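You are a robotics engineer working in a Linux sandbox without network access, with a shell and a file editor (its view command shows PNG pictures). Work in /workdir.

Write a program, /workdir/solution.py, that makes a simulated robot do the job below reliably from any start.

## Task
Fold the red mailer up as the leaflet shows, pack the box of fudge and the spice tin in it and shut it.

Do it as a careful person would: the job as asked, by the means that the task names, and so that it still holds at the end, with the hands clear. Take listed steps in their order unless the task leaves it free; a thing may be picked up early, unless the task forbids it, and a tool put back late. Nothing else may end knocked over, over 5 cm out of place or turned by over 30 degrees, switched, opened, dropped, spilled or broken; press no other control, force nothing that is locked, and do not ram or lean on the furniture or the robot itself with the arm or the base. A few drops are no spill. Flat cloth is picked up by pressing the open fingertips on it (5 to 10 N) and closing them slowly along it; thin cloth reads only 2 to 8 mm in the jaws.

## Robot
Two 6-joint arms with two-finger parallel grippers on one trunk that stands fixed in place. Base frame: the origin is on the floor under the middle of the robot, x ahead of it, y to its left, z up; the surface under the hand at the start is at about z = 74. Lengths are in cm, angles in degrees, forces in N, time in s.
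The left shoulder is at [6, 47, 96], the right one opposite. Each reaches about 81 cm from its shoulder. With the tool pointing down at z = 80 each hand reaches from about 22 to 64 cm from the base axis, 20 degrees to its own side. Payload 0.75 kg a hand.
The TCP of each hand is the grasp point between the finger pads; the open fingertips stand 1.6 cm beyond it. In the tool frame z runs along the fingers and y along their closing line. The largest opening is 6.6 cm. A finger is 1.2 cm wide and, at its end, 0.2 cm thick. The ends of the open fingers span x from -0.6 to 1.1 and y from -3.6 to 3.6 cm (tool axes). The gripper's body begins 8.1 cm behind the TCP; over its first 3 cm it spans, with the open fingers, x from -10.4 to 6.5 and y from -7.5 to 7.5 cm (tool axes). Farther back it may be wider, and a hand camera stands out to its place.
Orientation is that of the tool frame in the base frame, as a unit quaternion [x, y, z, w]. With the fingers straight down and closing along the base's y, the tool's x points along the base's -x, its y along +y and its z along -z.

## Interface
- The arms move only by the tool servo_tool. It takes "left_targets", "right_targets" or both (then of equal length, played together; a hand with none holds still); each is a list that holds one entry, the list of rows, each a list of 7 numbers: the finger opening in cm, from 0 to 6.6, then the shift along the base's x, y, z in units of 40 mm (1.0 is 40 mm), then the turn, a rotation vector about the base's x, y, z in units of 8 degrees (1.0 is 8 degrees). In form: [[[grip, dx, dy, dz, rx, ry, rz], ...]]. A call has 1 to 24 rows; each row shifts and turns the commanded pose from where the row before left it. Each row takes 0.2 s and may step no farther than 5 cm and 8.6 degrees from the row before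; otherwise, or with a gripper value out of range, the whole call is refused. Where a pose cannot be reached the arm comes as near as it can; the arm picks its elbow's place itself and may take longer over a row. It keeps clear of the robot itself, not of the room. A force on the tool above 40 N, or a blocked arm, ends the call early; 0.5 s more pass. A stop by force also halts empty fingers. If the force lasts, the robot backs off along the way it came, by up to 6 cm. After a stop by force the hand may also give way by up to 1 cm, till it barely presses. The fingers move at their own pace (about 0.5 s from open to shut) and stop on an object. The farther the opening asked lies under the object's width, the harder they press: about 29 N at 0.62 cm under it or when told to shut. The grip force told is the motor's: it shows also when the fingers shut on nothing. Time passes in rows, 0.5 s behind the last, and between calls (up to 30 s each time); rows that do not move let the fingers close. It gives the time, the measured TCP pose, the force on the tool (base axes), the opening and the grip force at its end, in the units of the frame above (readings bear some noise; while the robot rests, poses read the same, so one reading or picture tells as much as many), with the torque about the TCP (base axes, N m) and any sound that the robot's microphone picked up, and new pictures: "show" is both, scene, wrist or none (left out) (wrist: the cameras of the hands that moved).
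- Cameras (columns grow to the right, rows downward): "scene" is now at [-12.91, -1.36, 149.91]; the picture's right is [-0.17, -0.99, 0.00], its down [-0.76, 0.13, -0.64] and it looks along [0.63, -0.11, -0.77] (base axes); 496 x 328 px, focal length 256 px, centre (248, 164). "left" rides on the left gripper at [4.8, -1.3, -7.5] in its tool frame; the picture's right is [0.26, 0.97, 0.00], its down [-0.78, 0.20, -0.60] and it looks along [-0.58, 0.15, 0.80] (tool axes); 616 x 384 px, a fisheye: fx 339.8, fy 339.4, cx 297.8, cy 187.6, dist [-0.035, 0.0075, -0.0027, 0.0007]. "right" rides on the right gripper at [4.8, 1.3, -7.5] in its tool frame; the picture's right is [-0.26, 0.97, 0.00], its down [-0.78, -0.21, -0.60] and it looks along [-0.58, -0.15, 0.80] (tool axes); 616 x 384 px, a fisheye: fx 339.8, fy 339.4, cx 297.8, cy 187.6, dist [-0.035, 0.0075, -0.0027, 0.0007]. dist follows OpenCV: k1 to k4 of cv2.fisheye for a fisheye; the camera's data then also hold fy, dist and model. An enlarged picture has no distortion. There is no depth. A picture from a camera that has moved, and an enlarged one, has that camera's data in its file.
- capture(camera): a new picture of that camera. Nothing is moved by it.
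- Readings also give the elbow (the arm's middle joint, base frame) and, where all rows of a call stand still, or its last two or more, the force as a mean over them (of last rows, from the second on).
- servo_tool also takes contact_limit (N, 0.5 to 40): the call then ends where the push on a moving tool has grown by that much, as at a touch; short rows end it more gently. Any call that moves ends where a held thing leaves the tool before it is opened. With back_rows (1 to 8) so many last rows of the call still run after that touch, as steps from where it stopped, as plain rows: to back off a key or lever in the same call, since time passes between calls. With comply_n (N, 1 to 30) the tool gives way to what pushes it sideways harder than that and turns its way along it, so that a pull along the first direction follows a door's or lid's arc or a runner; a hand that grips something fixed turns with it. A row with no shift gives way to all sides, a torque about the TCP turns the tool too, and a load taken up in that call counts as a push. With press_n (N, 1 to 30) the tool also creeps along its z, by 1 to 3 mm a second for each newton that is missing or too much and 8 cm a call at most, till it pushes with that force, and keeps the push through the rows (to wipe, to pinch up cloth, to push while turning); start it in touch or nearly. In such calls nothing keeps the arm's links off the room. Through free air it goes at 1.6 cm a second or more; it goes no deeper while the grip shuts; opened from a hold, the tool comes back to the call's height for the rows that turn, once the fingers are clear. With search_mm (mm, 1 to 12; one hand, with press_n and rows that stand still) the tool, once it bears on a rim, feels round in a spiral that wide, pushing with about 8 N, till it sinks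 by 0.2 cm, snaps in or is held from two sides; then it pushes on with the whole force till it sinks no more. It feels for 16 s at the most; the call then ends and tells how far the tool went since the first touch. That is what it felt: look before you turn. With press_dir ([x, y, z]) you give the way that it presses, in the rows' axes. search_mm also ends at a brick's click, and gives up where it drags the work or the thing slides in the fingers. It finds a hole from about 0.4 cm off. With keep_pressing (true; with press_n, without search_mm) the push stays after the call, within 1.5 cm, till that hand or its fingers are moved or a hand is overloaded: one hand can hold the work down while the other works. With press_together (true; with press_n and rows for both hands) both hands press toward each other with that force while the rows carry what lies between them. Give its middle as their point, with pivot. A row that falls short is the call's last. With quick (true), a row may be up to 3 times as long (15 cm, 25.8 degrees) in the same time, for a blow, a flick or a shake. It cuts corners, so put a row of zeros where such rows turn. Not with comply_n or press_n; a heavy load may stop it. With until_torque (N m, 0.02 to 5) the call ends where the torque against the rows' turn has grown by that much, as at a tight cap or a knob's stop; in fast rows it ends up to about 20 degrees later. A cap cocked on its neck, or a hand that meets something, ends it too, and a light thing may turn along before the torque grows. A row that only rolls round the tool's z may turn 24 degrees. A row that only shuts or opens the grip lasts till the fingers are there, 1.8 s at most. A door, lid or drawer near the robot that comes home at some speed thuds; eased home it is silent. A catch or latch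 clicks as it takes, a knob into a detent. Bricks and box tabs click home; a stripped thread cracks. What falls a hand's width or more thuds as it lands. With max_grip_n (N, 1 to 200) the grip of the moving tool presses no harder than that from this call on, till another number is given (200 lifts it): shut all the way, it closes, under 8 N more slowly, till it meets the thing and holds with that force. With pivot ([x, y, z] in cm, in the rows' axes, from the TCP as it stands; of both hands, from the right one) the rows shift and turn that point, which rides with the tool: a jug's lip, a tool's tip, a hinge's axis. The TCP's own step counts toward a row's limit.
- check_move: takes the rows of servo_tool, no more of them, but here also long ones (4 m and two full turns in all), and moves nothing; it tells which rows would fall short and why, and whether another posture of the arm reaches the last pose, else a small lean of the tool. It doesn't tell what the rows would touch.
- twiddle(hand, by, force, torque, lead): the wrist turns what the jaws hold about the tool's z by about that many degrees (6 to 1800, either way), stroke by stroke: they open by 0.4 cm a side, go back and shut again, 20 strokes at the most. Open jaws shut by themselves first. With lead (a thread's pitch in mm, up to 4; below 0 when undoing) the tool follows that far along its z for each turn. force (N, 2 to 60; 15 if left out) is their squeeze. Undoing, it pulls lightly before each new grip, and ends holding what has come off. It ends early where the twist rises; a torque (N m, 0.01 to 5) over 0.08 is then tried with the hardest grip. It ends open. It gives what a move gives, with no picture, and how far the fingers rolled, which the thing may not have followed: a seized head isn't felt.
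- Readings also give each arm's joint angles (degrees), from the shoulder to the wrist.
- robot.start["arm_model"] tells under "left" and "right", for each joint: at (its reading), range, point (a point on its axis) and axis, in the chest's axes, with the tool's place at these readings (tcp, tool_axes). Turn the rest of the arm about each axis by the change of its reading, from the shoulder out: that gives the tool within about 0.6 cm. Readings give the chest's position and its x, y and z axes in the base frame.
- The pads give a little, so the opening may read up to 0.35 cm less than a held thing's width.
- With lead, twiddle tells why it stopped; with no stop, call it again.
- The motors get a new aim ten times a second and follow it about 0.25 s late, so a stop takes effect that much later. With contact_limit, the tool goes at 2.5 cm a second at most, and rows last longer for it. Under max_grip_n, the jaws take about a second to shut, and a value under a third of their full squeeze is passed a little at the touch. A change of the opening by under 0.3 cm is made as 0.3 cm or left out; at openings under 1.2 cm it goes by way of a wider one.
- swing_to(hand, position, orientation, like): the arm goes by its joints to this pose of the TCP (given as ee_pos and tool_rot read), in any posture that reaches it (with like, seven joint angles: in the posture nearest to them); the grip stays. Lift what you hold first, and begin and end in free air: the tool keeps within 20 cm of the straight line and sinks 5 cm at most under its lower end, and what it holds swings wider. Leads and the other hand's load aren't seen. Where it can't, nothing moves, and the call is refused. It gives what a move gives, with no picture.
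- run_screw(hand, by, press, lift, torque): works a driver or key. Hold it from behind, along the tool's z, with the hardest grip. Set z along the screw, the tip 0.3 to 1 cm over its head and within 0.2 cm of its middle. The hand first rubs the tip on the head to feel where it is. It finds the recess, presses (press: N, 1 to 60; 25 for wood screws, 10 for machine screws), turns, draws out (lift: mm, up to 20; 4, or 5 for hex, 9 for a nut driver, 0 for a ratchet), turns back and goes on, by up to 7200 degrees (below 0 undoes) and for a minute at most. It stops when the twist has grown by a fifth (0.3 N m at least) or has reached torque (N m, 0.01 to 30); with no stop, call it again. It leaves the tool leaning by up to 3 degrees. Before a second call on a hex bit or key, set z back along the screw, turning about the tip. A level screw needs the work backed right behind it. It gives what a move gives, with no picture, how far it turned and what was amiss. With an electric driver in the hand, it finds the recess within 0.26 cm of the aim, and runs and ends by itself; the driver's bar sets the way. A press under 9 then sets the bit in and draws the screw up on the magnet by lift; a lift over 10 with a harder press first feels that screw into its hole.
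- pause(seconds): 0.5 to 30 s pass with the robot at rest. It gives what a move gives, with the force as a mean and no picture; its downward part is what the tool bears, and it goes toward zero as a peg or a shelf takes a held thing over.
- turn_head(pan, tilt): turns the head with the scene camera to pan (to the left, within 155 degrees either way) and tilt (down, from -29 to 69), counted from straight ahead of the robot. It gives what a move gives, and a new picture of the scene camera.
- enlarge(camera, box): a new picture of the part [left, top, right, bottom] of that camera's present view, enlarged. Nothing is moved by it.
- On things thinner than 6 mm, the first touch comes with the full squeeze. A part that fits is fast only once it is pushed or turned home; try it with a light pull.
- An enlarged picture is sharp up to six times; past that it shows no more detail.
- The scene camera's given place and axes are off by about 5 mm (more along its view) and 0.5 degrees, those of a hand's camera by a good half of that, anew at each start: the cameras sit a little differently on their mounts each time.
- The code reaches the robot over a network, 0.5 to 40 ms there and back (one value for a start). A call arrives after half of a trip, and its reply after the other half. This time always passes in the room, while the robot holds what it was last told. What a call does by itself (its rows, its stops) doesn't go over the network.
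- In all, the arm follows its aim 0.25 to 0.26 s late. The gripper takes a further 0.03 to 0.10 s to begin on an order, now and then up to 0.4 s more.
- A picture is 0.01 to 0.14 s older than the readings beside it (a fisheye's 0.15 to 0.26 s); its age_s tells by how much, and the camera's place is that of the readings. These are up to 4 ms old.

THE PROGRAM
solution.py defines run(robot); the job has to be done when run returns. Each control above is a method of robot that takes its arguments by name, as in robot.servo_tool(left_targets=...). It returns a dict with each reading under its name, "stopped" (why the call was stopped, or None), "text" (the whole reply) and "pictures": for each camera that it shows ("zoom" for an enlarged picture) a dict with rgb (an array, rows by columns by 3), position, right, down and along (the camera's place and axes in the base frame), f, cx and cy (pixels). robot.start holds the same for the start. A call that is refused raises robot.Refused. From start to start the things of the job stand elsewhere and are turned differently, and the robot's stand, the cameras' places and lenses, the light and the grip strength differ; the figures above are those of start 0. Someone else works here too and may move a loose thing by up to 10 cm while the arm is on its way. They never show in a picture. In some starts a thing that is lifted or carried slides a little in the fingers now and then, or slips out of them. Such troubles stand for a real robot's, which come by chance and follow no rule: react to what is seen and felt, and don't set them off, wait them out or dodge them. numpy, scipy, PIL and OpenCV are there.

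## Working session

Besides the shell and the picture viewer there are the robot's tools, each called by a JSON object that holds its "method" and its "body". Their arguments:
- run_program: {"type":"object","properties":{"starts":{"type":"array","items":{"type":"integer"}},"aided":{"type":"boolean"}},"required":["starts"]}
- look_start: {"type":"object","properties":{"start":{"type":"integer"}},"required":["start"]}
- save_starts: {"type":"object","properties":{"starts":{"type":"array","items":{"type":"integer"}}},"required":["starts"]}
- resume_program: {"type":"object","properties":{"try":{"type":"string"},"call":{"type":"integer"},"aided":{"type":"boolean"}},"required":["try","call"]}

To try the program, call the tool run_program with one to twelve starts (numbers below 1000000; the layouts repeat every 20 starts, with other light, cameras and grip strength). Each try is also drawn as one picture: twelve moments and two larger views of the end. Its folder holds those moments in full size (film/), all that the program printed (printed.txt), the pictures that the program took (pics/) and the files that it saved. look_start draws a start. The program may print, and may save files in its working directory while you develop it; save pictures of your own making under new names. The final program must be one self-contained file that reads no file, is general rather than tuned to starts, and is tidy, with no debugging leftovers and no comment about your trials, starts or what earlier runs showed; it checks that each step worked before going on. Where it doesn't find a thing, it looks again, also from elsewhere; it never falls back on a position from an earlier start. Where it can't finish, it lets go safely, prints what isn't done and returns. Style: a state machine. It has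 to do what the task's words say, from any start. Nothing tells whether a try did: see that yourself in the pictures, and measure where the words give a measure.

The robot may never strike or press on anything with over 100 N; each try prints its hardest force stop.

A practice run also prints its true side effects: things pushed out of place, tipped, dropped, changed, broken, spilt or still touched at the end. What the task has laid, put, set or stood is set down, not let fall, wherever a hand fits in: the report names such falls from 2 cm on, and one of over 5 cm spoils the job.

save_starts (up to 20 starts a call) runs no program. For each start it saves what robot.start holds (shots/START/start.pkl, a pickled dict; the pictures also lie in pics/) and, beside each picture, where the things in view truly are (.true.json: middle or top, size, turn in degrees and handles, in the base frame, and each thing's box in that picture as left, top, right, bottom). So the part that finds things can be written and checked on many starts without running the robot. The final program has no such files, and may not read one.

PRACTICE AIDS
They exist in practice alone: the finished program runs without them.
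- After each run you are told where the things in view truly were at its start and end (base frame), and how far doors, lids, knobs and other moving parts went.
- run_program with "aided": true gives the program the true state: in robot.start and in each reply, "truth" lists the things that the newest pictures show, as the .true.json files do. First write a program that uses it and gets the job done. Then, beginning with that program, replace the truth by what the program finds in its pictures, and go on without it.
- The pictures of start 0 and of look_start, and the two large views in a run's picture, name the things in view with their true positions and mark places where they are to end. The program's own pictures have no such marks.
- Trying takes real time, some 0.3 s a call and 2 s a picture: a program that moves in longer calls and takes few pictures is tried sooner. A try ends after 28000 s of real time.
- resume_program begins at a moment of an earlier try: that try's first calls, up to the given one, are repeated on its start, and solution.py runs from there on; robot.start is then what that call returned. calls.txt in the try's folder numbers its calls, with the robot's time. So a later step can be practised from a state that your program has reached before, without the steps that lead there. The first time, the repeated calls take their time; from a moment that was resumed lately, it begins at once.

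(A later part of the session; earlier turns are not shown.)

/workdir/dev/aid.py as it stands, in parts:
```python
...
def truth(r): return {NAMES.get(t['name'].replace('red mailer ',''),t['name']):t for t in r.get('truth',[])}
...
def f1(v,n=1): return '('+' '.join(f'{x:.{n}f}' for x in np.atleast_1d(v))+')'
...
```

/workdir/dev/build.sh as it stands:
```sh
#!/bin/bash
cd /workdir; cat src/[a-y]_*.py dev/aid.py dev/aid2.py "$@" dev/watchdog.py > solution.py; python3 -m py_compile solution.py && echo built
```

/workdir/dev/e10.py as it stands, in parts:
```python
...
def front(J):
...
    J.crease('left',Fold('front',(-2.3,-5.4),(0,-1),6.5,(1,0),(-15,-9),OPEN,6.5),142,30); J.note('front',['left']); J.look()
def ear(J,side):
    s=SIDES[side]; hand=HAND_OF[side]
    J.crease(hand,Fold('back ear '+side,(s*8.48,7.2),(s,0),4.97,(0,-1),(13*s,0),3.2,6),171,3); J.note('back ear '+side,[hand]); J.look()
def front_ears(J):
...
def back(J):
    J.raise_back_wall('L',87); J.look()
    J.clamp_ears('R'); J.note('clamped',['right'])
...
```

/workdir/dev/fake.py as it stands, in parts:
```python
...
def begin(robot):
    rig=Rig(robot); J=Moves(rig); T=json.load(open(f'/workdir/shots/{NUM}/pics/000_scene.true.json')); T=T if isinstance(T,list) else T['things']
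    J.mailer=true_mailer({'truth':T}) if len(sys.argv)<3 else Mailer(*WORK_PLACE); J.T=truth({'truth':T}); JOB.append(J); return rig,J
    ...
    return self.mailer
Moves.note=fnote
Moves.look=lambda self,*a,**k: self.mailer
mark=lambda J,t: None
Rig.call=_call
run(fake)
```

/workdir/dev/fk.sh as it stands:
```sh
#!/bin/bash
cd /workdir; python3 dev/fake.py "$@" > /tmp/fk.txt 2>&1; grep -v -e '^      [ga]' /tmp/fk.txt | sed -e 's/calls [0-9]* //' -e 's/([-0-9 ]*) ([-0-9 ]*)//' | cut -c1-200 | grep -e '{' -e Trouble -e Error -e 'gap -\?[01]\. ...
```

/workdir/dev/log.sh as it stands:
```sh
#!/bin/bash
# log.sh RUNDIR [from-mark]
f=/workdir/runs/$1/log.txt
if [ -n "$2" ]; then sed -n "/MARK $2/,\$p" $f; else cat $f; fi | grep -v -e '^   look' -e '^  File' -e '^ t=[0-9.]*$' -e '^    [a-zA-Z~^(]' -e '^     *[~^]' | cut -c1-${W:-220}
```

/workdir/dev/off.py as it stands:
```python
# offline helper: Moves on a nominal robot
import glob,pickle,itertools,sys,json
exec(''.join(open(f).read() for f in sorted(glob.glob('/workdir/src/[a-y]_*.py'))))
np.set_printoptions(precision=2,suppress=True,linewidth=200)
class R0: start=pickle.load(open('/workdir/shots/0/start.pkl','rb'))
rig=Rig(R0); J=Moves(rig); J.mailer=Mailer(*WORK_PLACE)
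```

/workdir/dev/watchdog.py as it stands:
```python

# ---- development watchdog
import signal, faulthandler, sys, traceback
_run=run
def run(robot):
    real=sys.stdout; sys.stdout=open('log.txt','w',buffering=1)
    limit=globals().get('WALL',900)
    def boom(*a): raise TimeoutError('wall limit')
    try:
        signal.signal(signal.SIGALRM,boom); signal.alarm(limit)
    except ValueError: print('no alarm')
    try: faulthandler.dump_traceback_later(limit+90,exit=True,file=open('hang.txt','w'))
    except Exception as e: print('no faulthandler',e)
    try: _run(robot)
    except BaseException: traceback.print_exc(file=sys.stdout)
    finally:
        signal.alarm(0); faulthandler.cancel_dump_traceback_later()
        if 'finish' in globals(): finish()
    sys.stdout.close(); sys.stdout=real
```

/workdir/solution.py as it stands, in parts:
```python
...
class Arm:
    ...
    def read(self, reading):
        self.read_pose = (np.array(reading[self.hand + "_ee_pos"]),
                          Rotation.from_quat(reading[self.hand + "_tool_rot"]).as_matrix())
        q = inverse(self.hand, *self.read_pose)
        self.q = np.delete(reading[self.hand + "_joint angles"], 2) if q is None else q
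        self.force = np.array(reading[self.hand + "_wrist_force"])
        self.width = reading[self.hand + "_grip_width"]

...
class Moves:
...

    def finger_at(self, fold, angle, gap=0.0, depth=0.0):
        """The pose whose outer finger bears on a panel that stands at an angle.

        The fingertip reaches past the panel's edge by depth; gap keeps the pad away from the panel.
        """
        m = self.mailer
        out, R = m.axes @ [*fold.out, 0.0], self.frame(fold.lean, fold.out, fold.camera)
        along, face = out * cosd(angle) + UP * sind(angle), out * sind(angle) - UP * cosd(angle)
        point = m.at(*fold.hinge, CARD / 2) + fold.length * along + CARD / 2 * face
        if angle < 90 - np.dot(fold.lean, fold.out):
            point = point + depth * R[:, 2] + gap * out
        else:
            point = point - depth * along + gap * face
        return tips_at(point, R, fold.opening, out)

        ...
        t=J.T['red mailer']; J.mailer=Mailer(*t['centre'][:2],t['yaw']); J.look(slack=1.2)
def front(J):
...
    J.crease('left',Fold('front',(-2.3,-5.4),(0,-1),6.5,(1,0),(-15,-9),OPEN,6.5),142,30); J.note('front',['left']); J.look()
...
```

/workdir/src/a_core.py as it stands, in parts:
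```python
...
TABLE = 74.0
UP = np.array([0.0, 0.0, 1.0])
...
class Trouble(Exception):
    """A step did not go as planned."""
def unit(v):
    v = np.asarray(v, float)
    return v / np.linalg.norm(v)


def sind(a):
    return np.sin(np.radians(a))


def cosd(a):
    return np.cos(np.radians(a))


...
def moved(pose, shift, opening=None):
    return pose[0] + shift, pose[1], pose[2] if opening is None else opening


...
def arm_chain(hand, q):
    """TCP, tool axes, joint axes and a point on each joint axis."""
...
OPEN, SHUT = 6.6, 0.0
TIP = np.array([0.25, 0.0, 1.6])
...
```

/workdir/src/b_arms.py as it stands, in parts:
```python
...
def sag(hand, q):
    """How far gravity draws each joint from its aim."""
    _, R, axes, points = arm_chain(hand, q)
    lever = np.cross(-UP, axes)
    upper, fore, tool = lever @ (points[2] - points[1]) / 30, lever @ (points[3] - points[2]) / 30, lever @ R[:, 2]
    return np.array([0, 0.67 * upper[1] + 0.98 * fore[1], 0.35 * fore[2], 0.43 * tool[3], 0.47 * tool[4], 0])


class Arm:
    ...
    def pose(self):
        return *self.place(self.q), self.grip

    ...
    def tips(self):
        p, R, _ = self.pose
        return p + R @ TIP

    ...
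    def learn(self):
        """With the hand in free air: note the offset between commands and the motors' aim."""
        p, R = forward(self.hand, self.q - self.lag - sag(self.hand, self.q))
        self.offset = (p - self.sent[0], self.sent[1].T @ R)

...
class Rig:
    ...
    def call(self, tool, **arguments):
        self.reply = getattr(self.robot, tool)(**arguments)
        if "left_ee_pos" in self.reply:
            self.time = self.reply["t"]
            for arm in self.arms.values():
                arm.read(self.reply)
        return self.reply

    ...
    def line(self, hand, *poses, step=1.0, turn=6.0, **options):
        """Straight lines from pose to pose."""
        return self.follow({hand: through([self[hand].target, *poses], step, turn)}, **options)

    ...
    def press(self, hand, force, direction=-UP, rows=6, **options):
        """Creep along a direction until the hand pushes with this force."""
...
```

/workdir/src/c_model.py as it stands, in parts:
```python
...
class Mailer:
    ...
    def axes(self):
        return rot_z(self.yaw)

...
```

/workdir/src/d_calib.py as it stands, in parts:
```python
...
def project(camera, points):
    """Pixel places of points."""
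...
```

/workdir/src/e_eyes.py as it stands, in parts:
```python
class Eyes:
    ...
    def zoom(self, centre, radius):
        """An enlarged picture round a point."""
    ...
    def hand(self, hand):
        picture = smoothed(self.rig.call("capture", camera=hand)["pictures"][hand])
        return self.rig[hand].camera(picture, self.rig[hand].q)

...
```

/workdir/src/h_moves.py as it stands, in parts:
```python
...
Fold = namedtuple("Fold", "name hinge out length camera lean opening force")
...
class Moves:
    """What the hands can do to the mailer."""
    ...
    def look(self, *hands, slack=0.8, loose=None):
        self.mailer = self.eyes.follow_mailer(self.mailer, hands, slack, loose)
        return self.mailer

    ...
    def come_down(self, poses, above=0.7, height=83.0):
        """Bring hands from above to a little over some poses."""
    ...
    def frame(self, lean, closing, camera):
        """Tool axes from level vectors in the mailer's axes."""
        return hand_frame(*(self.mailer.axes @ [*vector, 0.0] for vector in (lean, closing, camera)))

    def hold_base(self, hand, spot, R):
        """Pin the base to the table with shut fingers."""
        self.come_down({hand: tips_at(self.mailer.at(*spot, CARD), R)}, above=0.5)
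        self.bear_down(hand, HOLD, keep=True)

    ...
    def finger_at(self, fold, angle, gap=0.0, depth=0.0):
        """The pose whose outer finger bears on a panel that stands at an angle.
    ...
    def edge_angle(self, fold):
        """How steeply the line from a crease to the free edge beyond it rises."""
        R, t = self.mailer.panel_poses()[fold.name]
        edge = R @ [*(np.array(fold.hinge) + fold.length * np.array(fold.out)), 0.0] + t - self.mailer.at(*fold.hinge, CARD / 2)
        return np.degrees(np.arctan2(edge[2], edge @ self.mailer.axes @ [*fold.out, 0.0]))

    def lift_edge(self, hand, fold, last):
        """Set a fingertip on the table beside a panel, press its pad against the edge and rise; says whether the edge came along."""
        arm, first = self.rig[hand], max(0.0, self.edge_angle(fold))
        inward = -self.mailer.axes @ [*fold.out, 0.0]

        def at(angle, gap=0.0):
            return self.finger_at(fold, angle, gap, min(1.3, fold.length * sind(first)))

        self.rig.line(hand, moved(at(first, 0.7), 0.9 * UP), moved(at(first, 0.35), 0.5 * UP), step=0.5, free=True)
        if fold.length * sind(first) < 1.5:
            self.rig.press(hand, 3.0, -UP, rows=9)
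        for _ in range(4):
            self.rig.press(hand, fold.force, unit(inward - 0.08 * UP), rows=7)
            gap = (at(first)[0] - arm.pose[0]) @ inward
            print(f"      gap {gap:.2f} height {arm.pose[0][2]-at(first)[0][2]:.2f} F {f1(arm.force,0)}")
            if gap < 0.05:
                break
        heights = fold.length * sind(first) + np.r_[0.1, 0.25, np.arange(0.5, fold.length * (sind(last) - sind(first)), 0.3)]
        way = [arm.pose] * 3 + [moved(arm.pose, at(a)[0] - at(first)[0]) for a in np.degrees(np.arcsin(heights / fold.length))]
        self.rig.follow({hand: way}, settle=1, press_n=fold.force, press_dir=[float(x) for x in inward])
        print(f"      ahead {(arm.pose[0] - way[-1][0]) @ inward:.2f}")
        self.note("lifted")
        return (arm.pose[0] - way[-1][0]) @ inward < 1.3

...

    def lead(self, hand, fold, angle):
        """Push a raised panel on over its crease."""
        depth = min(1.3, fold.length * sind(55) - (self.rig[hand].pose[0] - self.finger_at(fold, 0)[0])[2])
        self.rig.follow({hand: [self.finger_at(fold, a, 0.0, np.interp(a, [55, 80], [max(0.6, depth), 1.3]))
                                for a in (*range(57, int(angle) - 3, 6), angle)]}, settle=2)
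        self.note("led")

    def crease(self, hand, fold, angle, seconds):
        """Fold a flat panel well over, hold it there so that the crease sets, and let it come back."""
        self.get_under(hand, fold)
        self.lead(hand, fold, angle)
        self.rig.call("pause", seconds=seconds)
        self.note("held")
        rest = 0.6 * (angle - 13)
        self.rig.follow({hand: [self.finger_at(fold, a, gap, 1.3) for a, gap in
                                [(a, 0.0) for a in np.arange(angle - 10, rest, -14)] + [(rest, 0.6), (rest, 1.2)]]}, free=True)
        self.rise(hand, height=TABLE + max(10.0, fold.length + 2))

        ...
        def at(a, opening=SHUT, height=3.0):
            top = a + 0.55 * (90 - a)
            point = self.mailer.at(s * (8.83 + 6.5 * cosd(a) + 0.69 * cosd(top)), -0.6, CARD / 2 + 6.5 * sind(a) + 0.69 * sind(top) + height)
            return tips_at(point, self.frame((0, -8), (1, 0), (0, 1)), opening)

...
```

```bash
cd /workdir; for r in 017 018 019 020 021; do echo "=== $r"; grep -h -i -e "lift" -e "pry" -e "front [0-9]" runs/${r}_start20/log.txt | head -8 | cut -c1-200; done; python3 - <<'E'
s=open('/workdir/runs/019_start20/solution.py').read()
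i=s.index('def finger_at'); print(s[i:i+5200])
i=s.index('def front'); print(s[i:i+700])
E
```

```text
=== 017
lifted t=75.4 | l p=[29.28  4.32 78.67] e=[-1.66 -0.02 -1.03] F=[-10.4   2.5  -1.9] g=6.6 | r p=[42.28 -1.43 75.79] e=[ 0.45 -0.    0.06] F=[ 1.2 -0.6 17.4] g=0.0
       M=[37.2, 6.8, 74.6] -87.0 tilt 5 | back 4.7 | front 11.1 | outer R 1.1
       M=[38.6, 6.5, 74.2] -90.0 tilt 0 | front 1.7 | outer R 0.4
       M=[38.6, 6.5, 74.2] -90.0 tilt 0 | front 1.7 | outer R 0.4
       M=[38.6, 6.5, 74.2] -90.0 tilt 0 | front 1.7 | outer R 0.4
lifted t=108.7 | l p=[46.9  17.55 78.09] e=[ 0.45  1.66 -0.75] F=[-2.3 11.2  2. ] g=3.4 | r p=[43.3  -1.96 75.7 ] e=[ 1.47 -0.54 -0.04] F=[ 2.  -5.3 22.8] g=0.0
=== 018
lifted t=131.2 | l (45.71 15.25 3.16) e(0.01 0.24 -0.43) F(-1 4 0) g3.23 | back ear L 52.1
=== 019
pried t=101.2 | l (31.22 2.35 4.31) e(0.00 0.00 0.00) F(0 1 -3) g6.56 || M=(36.9, 6.6, 74.1, -88.0, 0) | front 2.3
pried t=117.2 | l (29.85 2.51 3.63) e(0.00 0.00 0.00) F(-7 3 -2) g6.60 | r (41.10 2.04 0.49) e(0.43 0.17 -0.06) F(1 -2 23) g0.00 || M=(36.9, 6.6, 74.2, -88.0, 0) | front 31.3
let go t=118.5 | l (29.15 2.48 3.66) e(0.00 0.00 0.00) F(2 -3 -2) g6.56 || M=(36.9, 6.6, 74.1, -88.0, 0) | front 10.8
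lifted t=125.7 | l (30.64 8.63 4.31) e(-1.19 -0.09 -0.50) F(-11 5 4) g6.60 | front 44.7
=== 020
pried t=102.5 | l (31.36 2.50 3.89) e(0.00 0.00 0.00) F(-1 1 -2) g6.56 | r (41.14 1.86 0.52) e(0.61 0.10 -0.03) F(1 -1 22) g0.00 || M=(37.0, 6.7, 74.1, -89.0, 0) | front 4.6
pried t=117.8 | l (30.16 2.20 3.52) e(0.00 0.00 0.00) F(-10 4 0) g6.60 || M=(37.1, 6.7, 74.1, -88.0, 0) | front 33.7
let go t=119.1 | l (29.66 2.89 3.31) e(0.00 0.00 0.00) F(2 -4 -2) g6.56 | front 13.2
lifted t=126.0 | l (31.07 8.86 4.45) e(-0.82 0.00 -0.43) F(-6 2 -1) g6.60 | front 47.0
creased t=129.5 | l (38.89 8.98 4.42) e(-0.30 -0.26 0.45) F(-5 2 5) g6.60 | front 135.7 | front ear L -2.1 | front ear R -2.1
front t=132.7 | l (32.37 8.83 10.12) e(0.00 0.00 0.00) F(-0 -0 -2) g6.56 | front 69.9 | front ear L -1.3 | front ear R -1.3
sweep t=138.6 | l (29.95 18.70 2.73) e(0.02 0.03 -0.02) F(-2 3 1) g3.57 | front 89.9 | front ear L 9.2
sweep t=140.3 | l (31.79 16.80 3.05) e(-0.22 0.37 -0.21) F(-6 6 1) g4.93 | r (41.35 1.78 0.57) e(0.81 0.02 0.02) F(1 -2 22) g0.00 || M=(37.4, 6.8, 74.3, -90.0, 1) | back ear R 1.1 | front 117.5 | fron
=== 021
pried t=83.6 | l (34.00 2.29 4.68) e(0.00 0.00 0.00) F(-0 1 -2) g6.56 | r (40.95 1.95 0.51) e(0.54 0.12 0.00) F(-1 -2 24) g0.00 || M=(36.8, 6.7, 74.1, -88.0, 0) | front 1.2
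pried t=99.3 | l (30.04 1.86 3.83) e(0.00 0.00 0.00) F(-9 1 -2) g6.60 | r (41.18 1.90 0.50) e(0.75 0.06 -0.02) F(2 0 20) g0.00 || M=(37.0, 6.6, 74.1, -87.0, 0) | front 31.1
let go t=100.8 | l (29.58 2.86 3.32) e(0.00 0.00 0.00) F(1 -2 -1) g6.56 || M=(37.0, 6.7, 74.1, -87.0, 0) | front 10.3
lifted t=108.0 | l (31.71 8.88 5.22) e(0.01 0.02 0.04) F(-2 3 1) g6.56 | front 11.6
lifted t=183.4 | r (44.66 -4.47 4.55) e(0.07 -0.12 0.53) F(-4 -4 0) g3.23 || M=(36.9, 5.3, 74.1, -86.0, 0) | back ear R 57.8
    raise Trouble('no pry')
<run_path>.Trouble: no pry
def finger_at(self, fold, angle, gap=0.0, depth=0.0):
        """The pose whose outer finger bears on a panel that stands at an angle.

        The fingertip reaches past the panel's edge by depth; gap keeps the pad away from the panel.
        """
        m = self.mailer
        out, R = m.axes @ [*fold.out, 0.0], self.frame(fold.lean, fold.out, fold.camera)
        along, face = out * cosd(angle) + UP * sind(angle), out * sind(angle) - UP * cosd(angle)
        point = m.at(*fold.hinge, CARD / 2) + fold.length * along + CARD / 2 * face
        if angle < 90 - np.dot(fold.lean, fold.out):
            point = point + depth * R[:, 2] + gap * out
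        else:
            point = point - depth * along + gap * face
        return tips_at(point, R, fold.opening, out)

    def edge_angle(self, fold):
        """How steeply the line from a crease to the free edge beyond it rises."""
        R, t = self.mailer.panel_poses()[fold.name]
        edge = R @ [*(np.array(fold.hinge) + fold.length * np.array(fold.out)), 0.0] + t - self.mailer.at(*fold.hinge, CARD / 2)
        return np.degrees(np.arctan2(edge[2], edge @ self.mailer.axes @ [*fold.out, 0.0]))

    def pry(self, hand, fold):
        """Bend a flat panel up a little, with a pad that presses against its edge and rises."""
        arm = self.rig[hand]
        self.come_down({hand: self.finger_at(fold, 0, 0.5)}, above=1.0)
        self.look(hand)
        self.rig.line(hand, moved(self.finger_at(fold, 0, 0.4), 0.5 * UP), step=0.3, free=True)
        self.rig.press(hand, 2.5, -UP)
        self.note("on the table")
        start, inward = self.finger_at(fold, 0), -self.mailer.axes @ [*fold.out, 0.0]
        heights = np.r_[np.zeros(4), np.arange(0.04, 0.4, 0.04), np.arange(0.5, fold.length * sind(fold.pried), 0.25)]
        way = [moved(arm.pose, self.finger_at(fold, a)[0] - start[0]) for a in np.degrees(np.arcsin(heights / fold.length))]
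        self.rig.follow({hand: way}, settle=1, press_n=PRESS, press_dir=[float(x) for x in inward])
        self.note("pried")
        self.rig.line(hand, self.finger_at(fold, fold.pried - 12, 1.2), step=0.8, free=True)
        self.note("let go")

    def crease(self, hand, fold, angle):
        """Get a pad under the edge of a pried panel and lead it over its crease to an angle."""
        first = self.edge_angle(fold)
        depth = min(1.3, fold.length * sind(first) - 0.4)

        def at(a, gap=0.0):
            return self.finger_at(fold, a, gap, np.interp(a, [first + 25, first + 55], [depth, 1.3]))

        self.rig.line(hand, at(first, 0.9), step=0.8, free=True)
        self.rig.line(hand, at(first, -0.15), step=0.35)
        self.note("under the edge")
        self.rig.follow({hand: [at(a, -0.15) for a in np.arange(first + 4, 60, 4)]})
        self.note("lifted")
        self.rig.follow({hand: [at(a) for a in (*range(62, int(angle) - 3, 7), angle)]}, settle=2)
        self.note("creased")
        rest = 0.58 * (angle - 13)
        self.rig.follow({hand: [at(a) for a in np.arange(angle - 10, rest, -14)] + [at(rest, 0.6), at(rest, 1.2)]}, free=True)
        self.rise(hand, height=TABLE + max(10.0, fold.length + 2))

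    def pinch_front_ear(self, side):
        """Sweep a front ear round with one finger and pinch it against the standing wall."""
        m, s, hand = self.mailer, SIDES[side], HAND_OF[side]
        U, V, _ = m.axes.T
        R = hand_frame([0, 0, 0], V, -s * U)

        def at(u, v, opening):
            return tips_at(m.at(s * (8.48 + u), v - 5.4, 3.4), R, opening, V)

        sweep = [at(3.6, -2.6, 3.8), at(3.9, -0.6, 3.8), at(3.6, 1.4, 3.8), at(2.4, 2.9, 3.8), at(0.8, 3.5, 3.8), at(-0.8, 3.3, 3.6),
                 at(-2.0, 2.3, 2.6), at(-2.6, 1.2, 1.5)]
        self.come_down({hand: sweep[0]}, above=0.0)
        self.rig.follow({hand: through(sweep + [at(-2.7, 0.2, 0.3)], 0.8)}, settle=4)
        self.note("pinched")
        self.rig.line(hand, *sweep[:2:-1], at(3.2, 2.9, 3.8), step=1.0, free=True)
        self.rise(hand)


    def raise_back_wall(self, side, angle):
        """Pinch a standing back ear lightly, so that it can turn between the pads, and lead the wall up with it."""
        s, hand = SIDES[side], HAND_OF[side]

        def at(a, opening=SHUT):
            R = self.frame((0, np.interp(a, [0, 87], [8, -25])), (1, 0), (0, 1))
            pivot = self.mailer.at(s * 8.48, 5.4 + 3.0 * cosd(a) - 3.0 * sind(a), CARD / 2 + 3.0 * sind(a) + 3.0 * cosd(a))
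            return tips_at(pivot + 0.9 * R[:, 2], R, opening)

        self.come_down({hand: at(0, 2.6)}, above=0.0)
        self.rig.follow({hand: [at(0)]}, settle=6, max_grip_n=8)
        self.note("ear pinched")
        for first, last in ((0, 30), (30, 60), (60, angle)):
            self.rig.follow({hand: [at(a) for a in np.linspace(first, last, 8)[1:]]})
            self.note("back wall")

    def clamp_ears(self, side):
        """Pinch the ears of one side with the fingertips pressed on the base: that holds the mailer and its back wall."""
        s, hand = SIDES[side], HAND_OF[side]
        R = self.frame((0, -18), (1, 0), (0, 1))

        def at(height, opening):
            return tips_at(self.mailer.at(s * 8.48, 1.5, height), R, openi
def front(J):
    J.hold_base('right',(4.5,3.3),J.frame((28,0),(0,1),(-1,0))); J.look()
    f=Fold('front',(3.5,-5.4),(0,-1),6.5,(1,0),(-8,-6),OPEN,36)
    do(J,'left',f,164,f._replace(hinge=(-3.0,-5.4),lean=(-15,-6)))
def ears(J,side):
    s=SIDES[side]; hand=HAND_OF[side]
    J.pinch_front_ear(side); J.note('front ear',[hand]); J.look()
    do(J,hand,Fold('back ear '+side,(s*8.48,7.4),(s,0),4.97,(0,-1),(15*s,0),3.2,38),171)
def sidewall(J,side):
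    s=SIDES[side]; do(J,HAND_OF[side],Fold('inner '+side,(s*8.83,0),(s,0),13.45,(0,-1),(15*s,0),3.2,28),88)
def swap(J,*a):
    J.withdraw(*HANDS); J.hold_base(*a); J.look()
def back(J):
    J.raise_back_wall('L',87); J.rise('right'); J.note('let g
```

```bash
cd /workdir; cat > dev/e15.py <<'E'

WALL=1500; VERBOSE=0
def tipzoom(J,hand,fold):
    a=J.rig[hand]; cam=J.eyes.hand(hand); out=J.mailer.axes@[*fold.out,0.0]; p,R,o=a.pose
    x,y=project(cam,p+R@(TIP+[0,np.sign(R[:,1]@out)*o/2,0])); J.rig.call('enlarge',camera=hand,box=[int(x-60),int(y-50),int(x+60),int(y+30)])
def ang(J,name,hand):
    J.eyes.zoom(J.mailer.at(0,4,3),17); T=truth(J.rig.reply)
    if name not in T: J.eyes.hand(hand); T=truth(J.rig.reply)
    return T[name]['now'] if name in T else np.nan
def trial(J,hand,fold,pre,hs,holds=(),pic=False):
    rig=J.rig; arm=rig[hand]; inward=-J.mailer.axes@[*fold.out,0.0]; at=lambda a,g=0.0: J.finger_at(fold,a,g)
    rig.line(hand,moved(at(0,0.8),1.6*UP),step=1.5,free=True); J.look(hand)
    rig.line(hand,moved(at(0,0.7),0.9*UP),moved(at(0,0.35),0.5*UP),step=0.5,free=True)
    for k in range(2): rig.press(hand,4,-UP,rows=8)
    print(f"{fold} pre {pre}: z0 {arm.pose[0][2]-at(0)[0][2]:.2f} F {f1(arm.force,0)}")
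    rig.press(hand,5,unit(inward-0.15*UP),rows=8); p0=arm.pose
    print(f"  gap {(at(0)[0]-arm.pose[0])@inward:.2f} z {arm.pose[0][2]-at(0)[0][2]:.2f} F{f1(arm.force,0)}")
    def rep(tag):
        a=ang(J,fold.name,hand); print(f"  {tag}: up {arm.pose[0][2]-p0[0][2]:.2f} in {(arm.pose[0]-p0[0])@inward:.2f} angle {a} edge {fold.length*sind(a):.2f} F{f1(arm.force,1)}")
        if pic: tipzoom(J,hand,fold)
    rig.line(hand,moved(p0,pre*inward),step=0.4,settle=1); rep('preload')
    for h in hs:
        a=np.degrees(np.arcsin(h/fold.length))
        rig.line(hand,moved(p0,pre*inward*cosd(a)-pre*sind(a)*UP*0+at(a)[0]-at(0)[0]),step=0.3,settle=1); rep(f'h {h}')
        if (arm.pose[0]-p0[0])@inward>fold.length*(1-cosd(a))+0.8*pre: break
        if h in holds:
            for k in range(2): rig.call('pause',seconds=5); rep('   5 s')
    rig.line(hand,moved(arm.pose,1.0*UP-2.0*inward),free=True); rep('released')
def run(robot):
    rig,J=begin(robot)
    J.hold_base('right',(4.5,3.3),J.frame((28,0),(0,1),(-1,0))); J.look()
    f=Fold('front',(3.5,-5.4),(0,-1),6.5,(1,0),(-8,-9),OPEN,9)
    J.come_down({'left':J.finger_at(f,0,0.8)},above=1.6)
    trial(J,'left',f,1.3,(0.4,0.8,1.1),(0.8,1.1),True)
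    trial(J,'left',f,0.8,(0.4,0.8,1.1),(0.8,))
    trial(J,'left',f._replace(lean=(-2,-9)),1.3,(0.4,0.8,1.1),(0.8,))
    trial(J,'left',f,1.3,(0.6,1.2,1.6,2.0,2.4,2.8,3.2,3.6,4.0),(),True)
E
dev/build.sh dev/e15.py
```

```text
built
```

{"method": "resume_program", "body": {"try": "022_start20", "call": 38, "aided": true}}

```text
start 20: the program ran to its end; ended at 192 s after 142 calls; force stops 0; side effects: gift mailer is still touched; picture: runs/026_start20/film.png
truly, at the start (base frame, cm): red mailer middle [37.1, 13.8, 74.1], turned -60.0 degrees; box of fudge middle [46.4, -17.6, 74.9], turned 20.0 degrees; red mailer inside top [37.4, 14.0, 74.3], turned -60.0 degrees; spice tin middle [61.3, -19.2, 74.9], turned -130.0 degrees; red mailer front wall middle [29.6, 9.5, 74.1], turned to 0.0 degrees (shut 90.0, open 0.0); red mailer left front ear middle [24.3, 19.0, 74.1], turned to -0.0 degrees (shut 90.0, open 0.0); red mailer left outer wall middle [31.0, 24.3, 74.1], turned to -0.0 degrees (shut 90.0, open 0.0); red mailer left wall top middle [29.3, 27.4, 74.1], turned to 0.0 degrees (shut 90.0, open 0.0); red mailer back wall middle [44.6, 18.1, 74.1], turned to -0.0 degrees (shut 90.0, open 0.0); red mailer left back ear middle [39.0, 27.4, 74.1], turned to 0.0 degrees (shut 90.0, open 0.0); red mailer left inner wall middle [27.5, 30.4, 74.1], turned to 0.0 degrees (shut 90.0, open 0.0); red mailer right front ear middle [35.1, 0.1, 74.1], turned to -0.0 degrees (shut 90.0, open 0.0); red mailer right outer wall middle [43.1, 3.3, 74.1], turned to -0.0 degrees (shut 90.0, open 0.0); red mailer right back ear middle [49.9, 8.6, 74.1], turned to 0.0 degrees (shut 90.0, open 0.0); red mailer right wall top middle [44.9, 0.2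, 74.1], turned to 0.0 degrees (shut 90.0, open 0.0); red mailer lid middle [51.9, 22.3, 74.1], turned to -0.0 degrees (shut 90.0, open 0.0)
truly, at the end (base frame, cm): red mailer middle [37.2, 6.8, 74.1], turned -89.0 degrees; box of fudge middle [46.4, -17.6, 74.9], turned 20.0 degrees; red mailer inside top [37.6, 6.8, 74.3], turned -89.0 degrees; spice tin middle [61.3, -19.2, 74.9], turned -130.0 degrees; red mailer front wall middle [28.7, 6.5, 74.7], turned to 9.9 degrees (shut 90.0, open 0.0); red mailer right outer wall middle [37.6, -5.3, 74.2], turned to 0.0 degrees (shut 90.0, open 0.0); red mailer right back ear middle [46.0, -3.9, 74.2], turned to 0.1 degrees (shut 90.0, open 0.0); red mailer back wall middle [45.9, 7.0, 74.2], turned to 0.0 degrees (shut 90.0, open 0.0); red mailer right front ear middle [29.1, -4.3, 74.7], turned to 0.0 degrees (shut 90.0, open 0.0); red mailer right wall top middle [37.6, -8.9, 74.2], turned to -0.0 degrees (shut 90.0, open 0.0); red mailer right inner wall middle [37.7, -12.4, 74.2], turned to 0.0 degrees (shut 90.0, open 0.0); red mailer right lid wing middle [54.6, -2.9, 74.2], turned to 0.0 degrees (shut 90.0, open 0.0); red mailer lid middle [54.4, 7.2, 74.2], turned to -0.0 degrees (shut 90.0, open 0.0); red mailer left front ear middle [28.5, 17.4, 74.7], turned to 0.0 degrees (shut 90.0, open 0.0); red mailer left back ear middle [45.5, 17.9, 74.2], turned to 0.0 degrees (shut 90.0, open 0.0); red mailer left outer wall middle [36.9, 18.9, 74.2], turned to 0.0 degrees (shut 90.0, open 0.0)
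truly, parts that move: red mailer front wall turns from 90 (shut) to 0 (open) degrees: 0 at the start, 0 to 31.5 on the way, 9.9 at the end; red mailer left front ear turns from 90 (shut) to 0 (open) degrees: -0 at the start, -0 to -0 on the way, 0 at the end; red mailer left outer wall turns from 90 (shut) to 0 (open) degrees: -0 at the start, -0 to 0.1 on the way, 0 at the end; red mailer left wall top turns from 90 (shut) to 0 (open) degrees: 0 at the start, 0 to 0 on the way, -0 at the end; red mailer back wall turns from 90 (shut) to 0 (open) degrees: -0 at the start, -0 to -0 on the way, 0 at the end; red mailer left back ear turns from 90 (shut) to 0 (open) degrees: 0 at the start, 0 to 0 on the way, 0 at the end; red mailer left inner wall turns from 90 (shut) to 0 (open) degrees: 0 at the start, 0 to 0 on the way, 0 at the end; red mailer right front ear turns from 90 (shut) to 0 (open) degrees: -0 at the start, -0 to -0 on the way, 0 at the end
```

```bash
cd /workdir; W=260 dev/log.sh 026_start20; ls runs/026_start20/pics | tr '\n' ' '
```

```text
Fold(name='front', hinge=(3.5, -5.4), out=(0, -1), length=6.5, camera=(1, 0), lean=(-8, -9), opening=6.6, force=9) pre 1.3: z0 0.22 F (-4 8 12)
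  gap 0.38 z 0.24 F(-5 10 16)
  preload: up -0.03 in 0.18 angle 0.0 edge 0.00 F(-11.2 8.9 13.3)
  h 0.4: up 0.10 in 0.73 angle 1.1 edge 0.12 F(-4.9 -0.6 -1.2)
  h 0.8: up 0.11 in 0.74 angle 1.3 edge 0.15 F(-3.3 -1.9 -2.5)
     5 s: up 0.20 in 0.74 angle 2.0 edge 0.23 F(-2.2 -3.6 -2.9)
     5 s: up 0.28 in 0.75 angle 2.7 edge 0.31 F(-2.2 -2.6 -2.4)
  h 1.1: up 0.35 in 0.74 angle 2.1 edge 0.24 F(-2.0 -0.8 -1.5)
     5 s: up 0.58 in 1.01 angle 1.2 edge 0.14 F(-0.3 -0.5 -1.7)
     5 s: up 0.75 in 1.09 angle 1.2 edge 0.14 F(-0.1 -1.4 -1.6)
  released: up 0.85 in -0.95 angle 1.2 edge 0.14 F(1.3 -2.8 -2.2)
Fold(name='front', hinge=(3.5, -5.4), out=(0, -1), length=6.5, camera=(1, 0), lean=(-8, -9), opening=6.6, force=9) pre 0.8: z0 0.13 F (-2 6 7)
  gap 0.21 z 0.15 F(-6 8 10)
  preload: up -0.03 in 0.24 angle 1.2 edge 0.14 F(-8.4 7.1 9.4)
  h 0.4: up 0.01 in 0.26 angle 1.7 edge 0.19 F(-5.9 0.5 -1.1)
  h 0.8: up 0.06 in 0.26 angle 2.0 edge 0.23 F(-5.1 -2.6 -3.2)
     5 s: up 0.21 in 0.29 angle 3.2 edge 0.36 F(-5.2 0.2 -3.0)
     5 s: up 0.31 in 0.31 angle 4.2 edge 0.48 F(-5.4 0.7 -2.8)
  h 1.1: up 0.30 in 0.28 angle 3.8 edge 0.43 F(-2.6 -1.1 -1.8)
  released: up 0.63 in -1.49 angle 1.2 edge 0.14 F(1.5 -3.8 -1.8)
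Fold(name='front', hinge=(3.5, -5.4), out=(0, -1), length=6.5, camera=(1, 0), lean=(-2, -9), opening=6.6, force=9) pre 1.3: z0 -0.52 F (-0 3 2)
  gap 0.12 z -0.57 F(-5 5 7)
  preload: up -0.05 in 0.12 angle 1.1 edge 0.12 F(-12.8 8.3 8.8)
  h 0.4: up -0.00 in 0.26 angle 1.6 edge 0.18 F(-7.3 0.5 -1.3)
  h 0.8: up 0.05 in 0.30 angle 2.2 edge 0.25 F(-7.1 -0.6 -2.3)
     5 s: up 0.21 in 0.33 angle 3.7 edge 0.42 F(-9.3 1.5 -2.0)
     5 s: up 0.34 in 0.35 angle 4.7 edge 0.53 F(-8.0 0.4 -1.5)
  h 1.1: up 0.32 in 0.37 angle 4.4 edge 0.50 F(-5.7 -0.5 -3.0)
  released: up 0.85 in -1.47 angle 0.9 edge 0.10 F(1.6 -4.3 -1.7)
Fold(name='front', hinge=(3.5, -5.4), out=(0, -1), length=6.5, camera=(1, 0), lean=(-8, -9), opening=6.6, force=9) pre 1.3: z0 0.21 F (-3 7 8)
  gap 0.02 z 0.21 F(-5 6 5)
  preload: up -0.01 in 0.07 angle 0.8 edge 0.09 F(-14.2 10.2 10.6)
  h 0.6: up 0.09 in 0.16 angle 2.1 edge 0.24 F(-8.5 -1.0 -2.5)
  h 1.2: up 0.25 in 0.18 angle 3.3 edge 0.37 F(-8.4 -2.3 -2.8)
  h 1.6: up 0.61 in 0.19 angle 6.8 edge 0.77 F(-9.2 -1.7 -2.8)
  h 2.0: up 1.00 in 0.25 angle 10.2 edge 1.15 F(-8.0 -2.0 -2.9)
  h 2.4: up 1.42 in 0.38 angle 13.9 edge 1.56 F(-8.0 -1.7 -3.6)
  h 2.8: up 1.70 in 0.46 angle 16.4 edge 1.84 F(-9.3 -0.9 -4.0)
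  h 3.2: up 2.18 in 0.66 angle 21.0 edge 2.33 F(-9.2 0.3 -3.3)
  h 3.6: up 2.57 in 0.80 angle 24.7 edge 2.72 F(-9.4 0.4 -1.9)
  h 4.0: up 3.26 in 1.13 angle 31.4 edge 3.39 F(-9.8 1.5 -1.1)
  released: up 3.81 in -0.76 angle 9.9 edge 1.12 F(2.0 -2.8 -1.9)
055_zoom.json 055_zoom.png 060_zoom.json 060_zoom.png 061_left.json 061_left.png 069_zoom.json 069_zoom.png 070_left.json 070_left.png 071_zoom.json 071_zoom.png 073_zoom.json 073_zoom.png 074_left.json 074_left.png 075_zoom.json 075_zoom.png 077_zoom.json 077_zoom.png 078_left.json 078_left.png 079_zoom.json 079_zoom.png 082_zoom.json 082_zoom.png 083_left.json 083_left.png 084_zoom.json 084_zoom.png 087_zoom.json 087_zoom.png 088_left.json 088_left.png 089_zoom.json 089_zoom.png 091_zoom.json 091_zoom.png 092_left.json 092_left.png 093_zoom.json 093_zoom.png 096_zoom.json 096_zoom.png 097_left.json 097_left.png 098_zoom.json 098_zoom.png 100_zoom.json 100_zoom.png 101_left.json 101_left.png 103_zoom.json 103_zoom.png 105_zoom.json 105_zoom.png 106_left.json 106_left.png 107_zoom.json 107_zoom.png 109_zoom.json 109_zoom.png 110_left.json 110_left.png 117_zoom.json 117_zoom.png 120_zoom.json 120_zoom.png 122_zoom.json 122_zoom.png 125_zoom.json 125_zoom.png 127_zoom.json 127_zoom.png 129_zoom.json 129_zoom.png 132_zoom.json 132_zoom.png 134_zoom.json 134_zoom.png 135_left.json 135_left.png 142_zoom.json 142_zoom.png 144_zoom.json 144_zoom.png 146_zoom.json 146_zoom.png 149_zoom.json 149_zoom.png 151_zoom.json 151_zoom.png 153_zoom.json 153_zoom.png 155_zoom.json 155_zoom.png 158_zoom.json 158_zoom.png 159_left.json 159_left.png 166_zoom.json 166_zoom.png 167_left.json 167_left.png 168_zoom.json 168_zoom.png 170_zoom.json 170_zoom.png 171_left.json 171_left.png 172_zoom.json 172_zoom.png 174_zoom.json 174_zoom.png 175_left.json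 175_left.png 176_zoom.json 176_zoom.png 178_zoom.json 178_zoom.png 179_left.json 179_left.png 180_zoom.json 180_zoom.png 182_zoom.json 182_zoom.png 183_left.json 183_left.png 184_zoom.json 184_zoom.png 186_zoom.json 186_zoom.png 187_left.json 187_left.png 188_zoom.json 188_zoom.png 190_zoom.json 190_zoom.png 191_left.json 191_left.png 192_zoom.json 192_zoom.png 195_zoom.json 195_zoom.png 196_left.json 196_left.png 197_zoom.json 197_zoom.png 199_zoom.json 199_zoom.png 200_left.json 200_left.png 201_zoom.json 201_zoom.png 203_zoom.json 203_zoom.png 204_left.json 204_left.png 205_zoom.json 205_zoom.png 207_zoom.json 207_zoom.png 208_left.json 208_left.png 209_zoom.json 209_zoom.png 
```

```bash
cd /workdir; cat > /tmp/fitk.py <<'E'
exec(open('/workdir/dev/off.py').read())
D=pickle.load(open('/workdir/runs/024_start20/data.pkl','rb'))
def tau(h,q,F,T):
    p,R,ax,pts=arm_chain(h,q)
    return -(np.cross(ax,(p-pts)/100)@F+ax@T)
for hand,sel in (('right',range(26,29)),('right',range(31,52)),('left',range(0,26))):
    X=np.array([tau(d[0],d[2],d[3],d[4]) for d in D if d[5] in sel]); Y=np.array([d[1]-d[2]-sag(d[0],d[2]) for d in D if d[5] in sel])
    print(hand,len(X))
    for j in range(6):
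        A=np.c_[X[:,j],np.ones(len(X))]; c=np.linalg.lstsq(A,Y[:,j],rcond=None)[0]; print(j,'deg/Nm %.3f'%c[0],'const %.2f'%c[1],'res %.2f'%np.std(A@c-Y[:,j]),'range tau %.2f'%np.ptp(X[:,j]), 'k Nm/rad %.0f'%(57.3/c[0]))
E
python3 /tmp/fitk.py
```

```text
right 3
0 deg/Nm 0.285 const -0.00 res 0.01 range tau 0.10 k Nm/rad 201
1 deg/Nm 0.186 const -1.31 res 0.04 range tau 7.10 k Nm/rad 308
2 deg/Nm 0.060 const -0.82 res 0.01 range tau 1.22 k Nm/rad 960
3 deg/Nm -2.079 const 0.12 res 0.02 range tau 0.07 k Nm/rad -28
4 deg/Nm 0.368 const 0.06 res 0.12 range tau 2.95 k Nm/rad 156
5 deg/Nm -1.704 const 0.24 res 0.05 range tau 0.05 k Nm/rad -34
right 21
0 deg/Nm 0.431 const 0.20 res 0.15 range tau 4.15 k Nm/rad 133
1 deg/Nm 0.123 const 0.76 res 0.82 range tau 6.59 k Nm/rad 466
2 deg/Nm 0.205 const -0.98 res 0.16 range tau 7.25 k Nm/rad 279
3 deg/Nm 0.523 const -0.14 res 0.09 range tau 1.37 k Nm/rad 109
4 deg/Nm 0.081 const -2.31 res 0.19 range tau 3.05 k Nm/rad 710
5 deg/Nm 2.635 const 0.21 res 0.23 range tau 0.13 k Nm/rad 22
left 26
0 deg/Nm 0.603 const -0.11 res 0.18 range tau 0.70 k Nm/rad 95
1 deg/Nm -0.560 const 4.63 res 1.14 range tau 0.95 k Nm/rad -102
2 deg/Nm 0.366 const -0.19 res 0.26 range tau 2.09 k Nm/rad 157
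3 deg/Nm 0.881 const -0.59 res 0.29 range tau 0.31 k Nm/rad 65
4 deg/Nm -1.456 const -5.20 res 1.02 range tau 0.98 k Nm/rad -39
5 deg/Nm 0.726 const 0.51 res 0.34 range tau 0.11 k Nm/rad 79
```

```bash
cd /workdir; python3 - <<'E'
s=open('src/b_arms.py').read()
s+='''
    def nudge(self, hand, shift):
        """Move a hand's command by a small step, whatever holds the hand back."""
        arm = self[hand]
        rows = [[float(x) for x in (arm.grip, *(shift / 8), 0, 0, 0)]] * 2
        stopped = self.call("servo_tool", **{hand + "_targets": [rows]})["stopped"]
        arm.sent, arm.goal, arm.time = (arm.sent[0] + shift, arm.sent[1]), arm.q.copy(), self.time
        if stopped:
            arm.learn()
            raise Trouble(stopped)
'''
open('src/b_arms.py','w').write(s)
s=open('src/h_moves.py').read()
i=s.index('    def lift_edge'); j=s.index('    def lead(')
s=s[:i]+'''    def lift_edge(self, hand, fold, last, force):
        """Press a pad against a panel's edge and rise with it to an angle; says whether the edge came along."""
        arm, first = self.rig[hand], max(0.0, self.edge_angle(fold))
        inward, clear = -self.mailer.axes @ [*fold.out, 0.0], fold.length * sind(first)
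        contact = self.finger_at(fold, first, 0.0, min(1.2, clear - 0.3))
        self.rig.line(hand, moved(contact, 0.5 * UP - 0.7 * inward), moved(contact, 0.1 * UP - 0.4 * inward), step=0.5, free=True)
        if clear < 0.9:
            self.rig.press(hand, 3.0, -UP, rows=9)
        level = arm.pose[0][2]

        def drawn_in(height):
            return fold.length * cosd(first) - np.sqrt(fold.length**2 - min(clear + height, 0.95 * fold.length) ** 2)

        self.rig.nudge(hand, ((contact[0] - arm.pose[0]) @ inward + force / 8) * inward)
        for _ in range(24):
            risen, felt = arm.pose[0][2] - level, -arm.force @ inward
            print(f"      risen {risen:.2f} ahead {(arm.pose[0] - contact[0]) @ inward - drawn_in(risen):.2f} F {f1(arm.force,0)}")
            if (arm.pose[0] - contact[0]) @ inward > drawn_in(risen) + 1.3:
                break
            if clear + risen > fold.length * sind(last) - 0.2:
                self.note("lifted")
                return True
            step = (0.5 if risen < 0.3 else 0.8) * (felt > 0.7 * force)
            follow = drawn_in(risen + step) - drawn_in(risen)
            self.rig.nudge(hand, step * UP + (follow + np.clip((force - felt) / 12, -0.3, 0.5)) * inward)
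        self.note("slipped")
        return False

    def let_edge_go(self, hand, fold):
        out = self.mailer.axes @ [*fold.out, 0.0]
        arm = self.rig[hand]
        self.rig.line(hand, moved(arm.pose, ((self.finger_at(fold, 0, 1.6)[0] - arm.pose[0]) @ out) * out), step=0.8, free=True)
        self.note("let go")

    def pry(self, hand, fold):
        """Bend a flat panel up just enough for a pad to get below its edge."""
        for _ in range(5):
            if fold.length * sind(self.edge_angle(fold)) > 0.9:
                return
            if self.rig[hand].tips[2] > TABLE + 6:
                self.come_down({hand: self.finger_at(fold, 0.0, 0.8)}, above=1.5)
            self.look(hand)
            self.lift_edge(hand, fold, 40, fold.force)
            self.let_edge_go(hand, fold)
        raise Trouble(f"could not lift the {fold.name}")

    def get_under(self, hand, fold):
        """Raise a pried panel on a pad."""
        for _ in range(3):
            self.rig.line(hand, moved(self.finger_at(fold, self.edge_angle(fold), 1.0), 0.5 * UP), step=1.5, free=True)
            self.look(hand)
            if self.lift_edge(hand, fold, 48, 4.5):
                return
            self.let_edge_go(hand, fold)
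        raise Trouble(f"could not get under the {fold.name}")

'''+s[j:]
s=s.replace('''    def crease(self, hand, fold, angle, seconds):
        """Fold a flat panel well over, hold it there so that the crease sets, and let it come back."""
''','''    def crease(self, hand, fold, angle, seconds):
        """Fold a flat panel well over, hold it there so that the crease sets, and let it come back."""
        self.pry(hand, fold)
''')
s=s.replace('''4.6, 7)
        self.get_under''','''4.6, 8)
        self.pry(hand, fold)
        self.get_under''')
open('src/h_moves.py','w').write(s)
s=open('dev/e10.py').read()
s=s.replace("J.hold_base('right',(2.5,3.0),J.frame((30,0),(0,1),(-1,0))); J.look()","J.hold_base('right',(4.5,3.3),J.frame((28,0),(0,1),(-1,0))); J.look()\n    J.pry('left',Fold('front',(3.5,-5.4),(0,-1),6.5,(1,0),(-8,-9),OPEN,9))")
s=s.replace("(-2.3,-5.4),(0,-1),6.5,(1,0),(-15,-9),OPEN,6.5)","(-2.8,-5.4),(0,-1),6.5,(1,0),(-10,-7),OPEN,9)")
s=s.replace("(13*s,0),3.2,6)","(13*s,0),3.2,7)")
open('dev/e10.py','w').write(s)
s=open('dev/fake.py').read()
s=s.replace("Moves.note=fnote","""Moves.note=fnote
def flift(self,hand,fold,last,force):
    first=max(0,self.edge_angle(fold))
    self.rig.line(hand,*[self.finger_at(fold,a,0,min(1.2,fold.length*sind(first)-0.3)*(first>0)) for a in np.linspace(first,last,4)]); self.note('lifted'); return True
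Moves.lift_edge=flift""").replace("=13.0","=15.0")
open('dev/fake.py','w').write(s)
E
dev/build.sh dev/e10.py; dev/fk.sh 0 x | head -20
```

```text
built
lifted t 14.6 gap 1.9 plat 1.5  
lifted t 20.3 gap 2.6 plat 1.6  
{'L': (-1, 15), 'R': (-1, 15)}
wall held t 62.1 gap 5.1 plat 4.7  {'l:front': -0.7, 'l:front ear L': -0.1}
sweep t 68.9 gap 6.7 plat 2.3  {'r:front ear R': -0.4}
pinched t 74.4 gap 3.5 plat 5.6  {'r:front': -0.4, 'r:front ear R': -0.1}
sweep t 82.3 gap 3.5 plat 2.3  {'l:front': -0.1, 'l:front ear L': -0.4}
pinched t 87.8 gap 3.5 plat 5.8  {'l:front': -0.4, 'l:front ear L': -0.1}
front ear R t 90.6 gap 3.5 plat 5.8  {'r:front': -0.4, 'r:front ear R': -0.4}
front ear L t 93.4 gap 3.5 plat 5.8  {'l:front': -1.0, 'l:front ear L': -0.6}
lifted t 115.2 gap 3.5 plat 7.0  {'l:front ear L': 0.3}
led t 124.6 gap 1.9 plat 7.0  
back ear R t 131.0 gap 1.9 plat 7.0  
lifted t 161.4 gap 3.6 plat 4.6  {'l:front ear L': 0.3}
led t 170.8 gap 1.1 plat 4.6  
back ear L t 177.2 gap 1.1 plat 4.6  
ear pinched t 187.4 gap 4.0 plat 4.6  {'l:back ear L': -0.2}
back wall t 189.5 gap 3.4 plat 4.6  {'l:back ear L': -0.2}
back wall t 191.6 gap 1.3 plat 4.6  {'l:back ear L': -0.2}
back wall t 195.8 gap 0.8 plat 4.6  {'l:back ear L': -0.2, 'l:front ear L': 0.3}
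```

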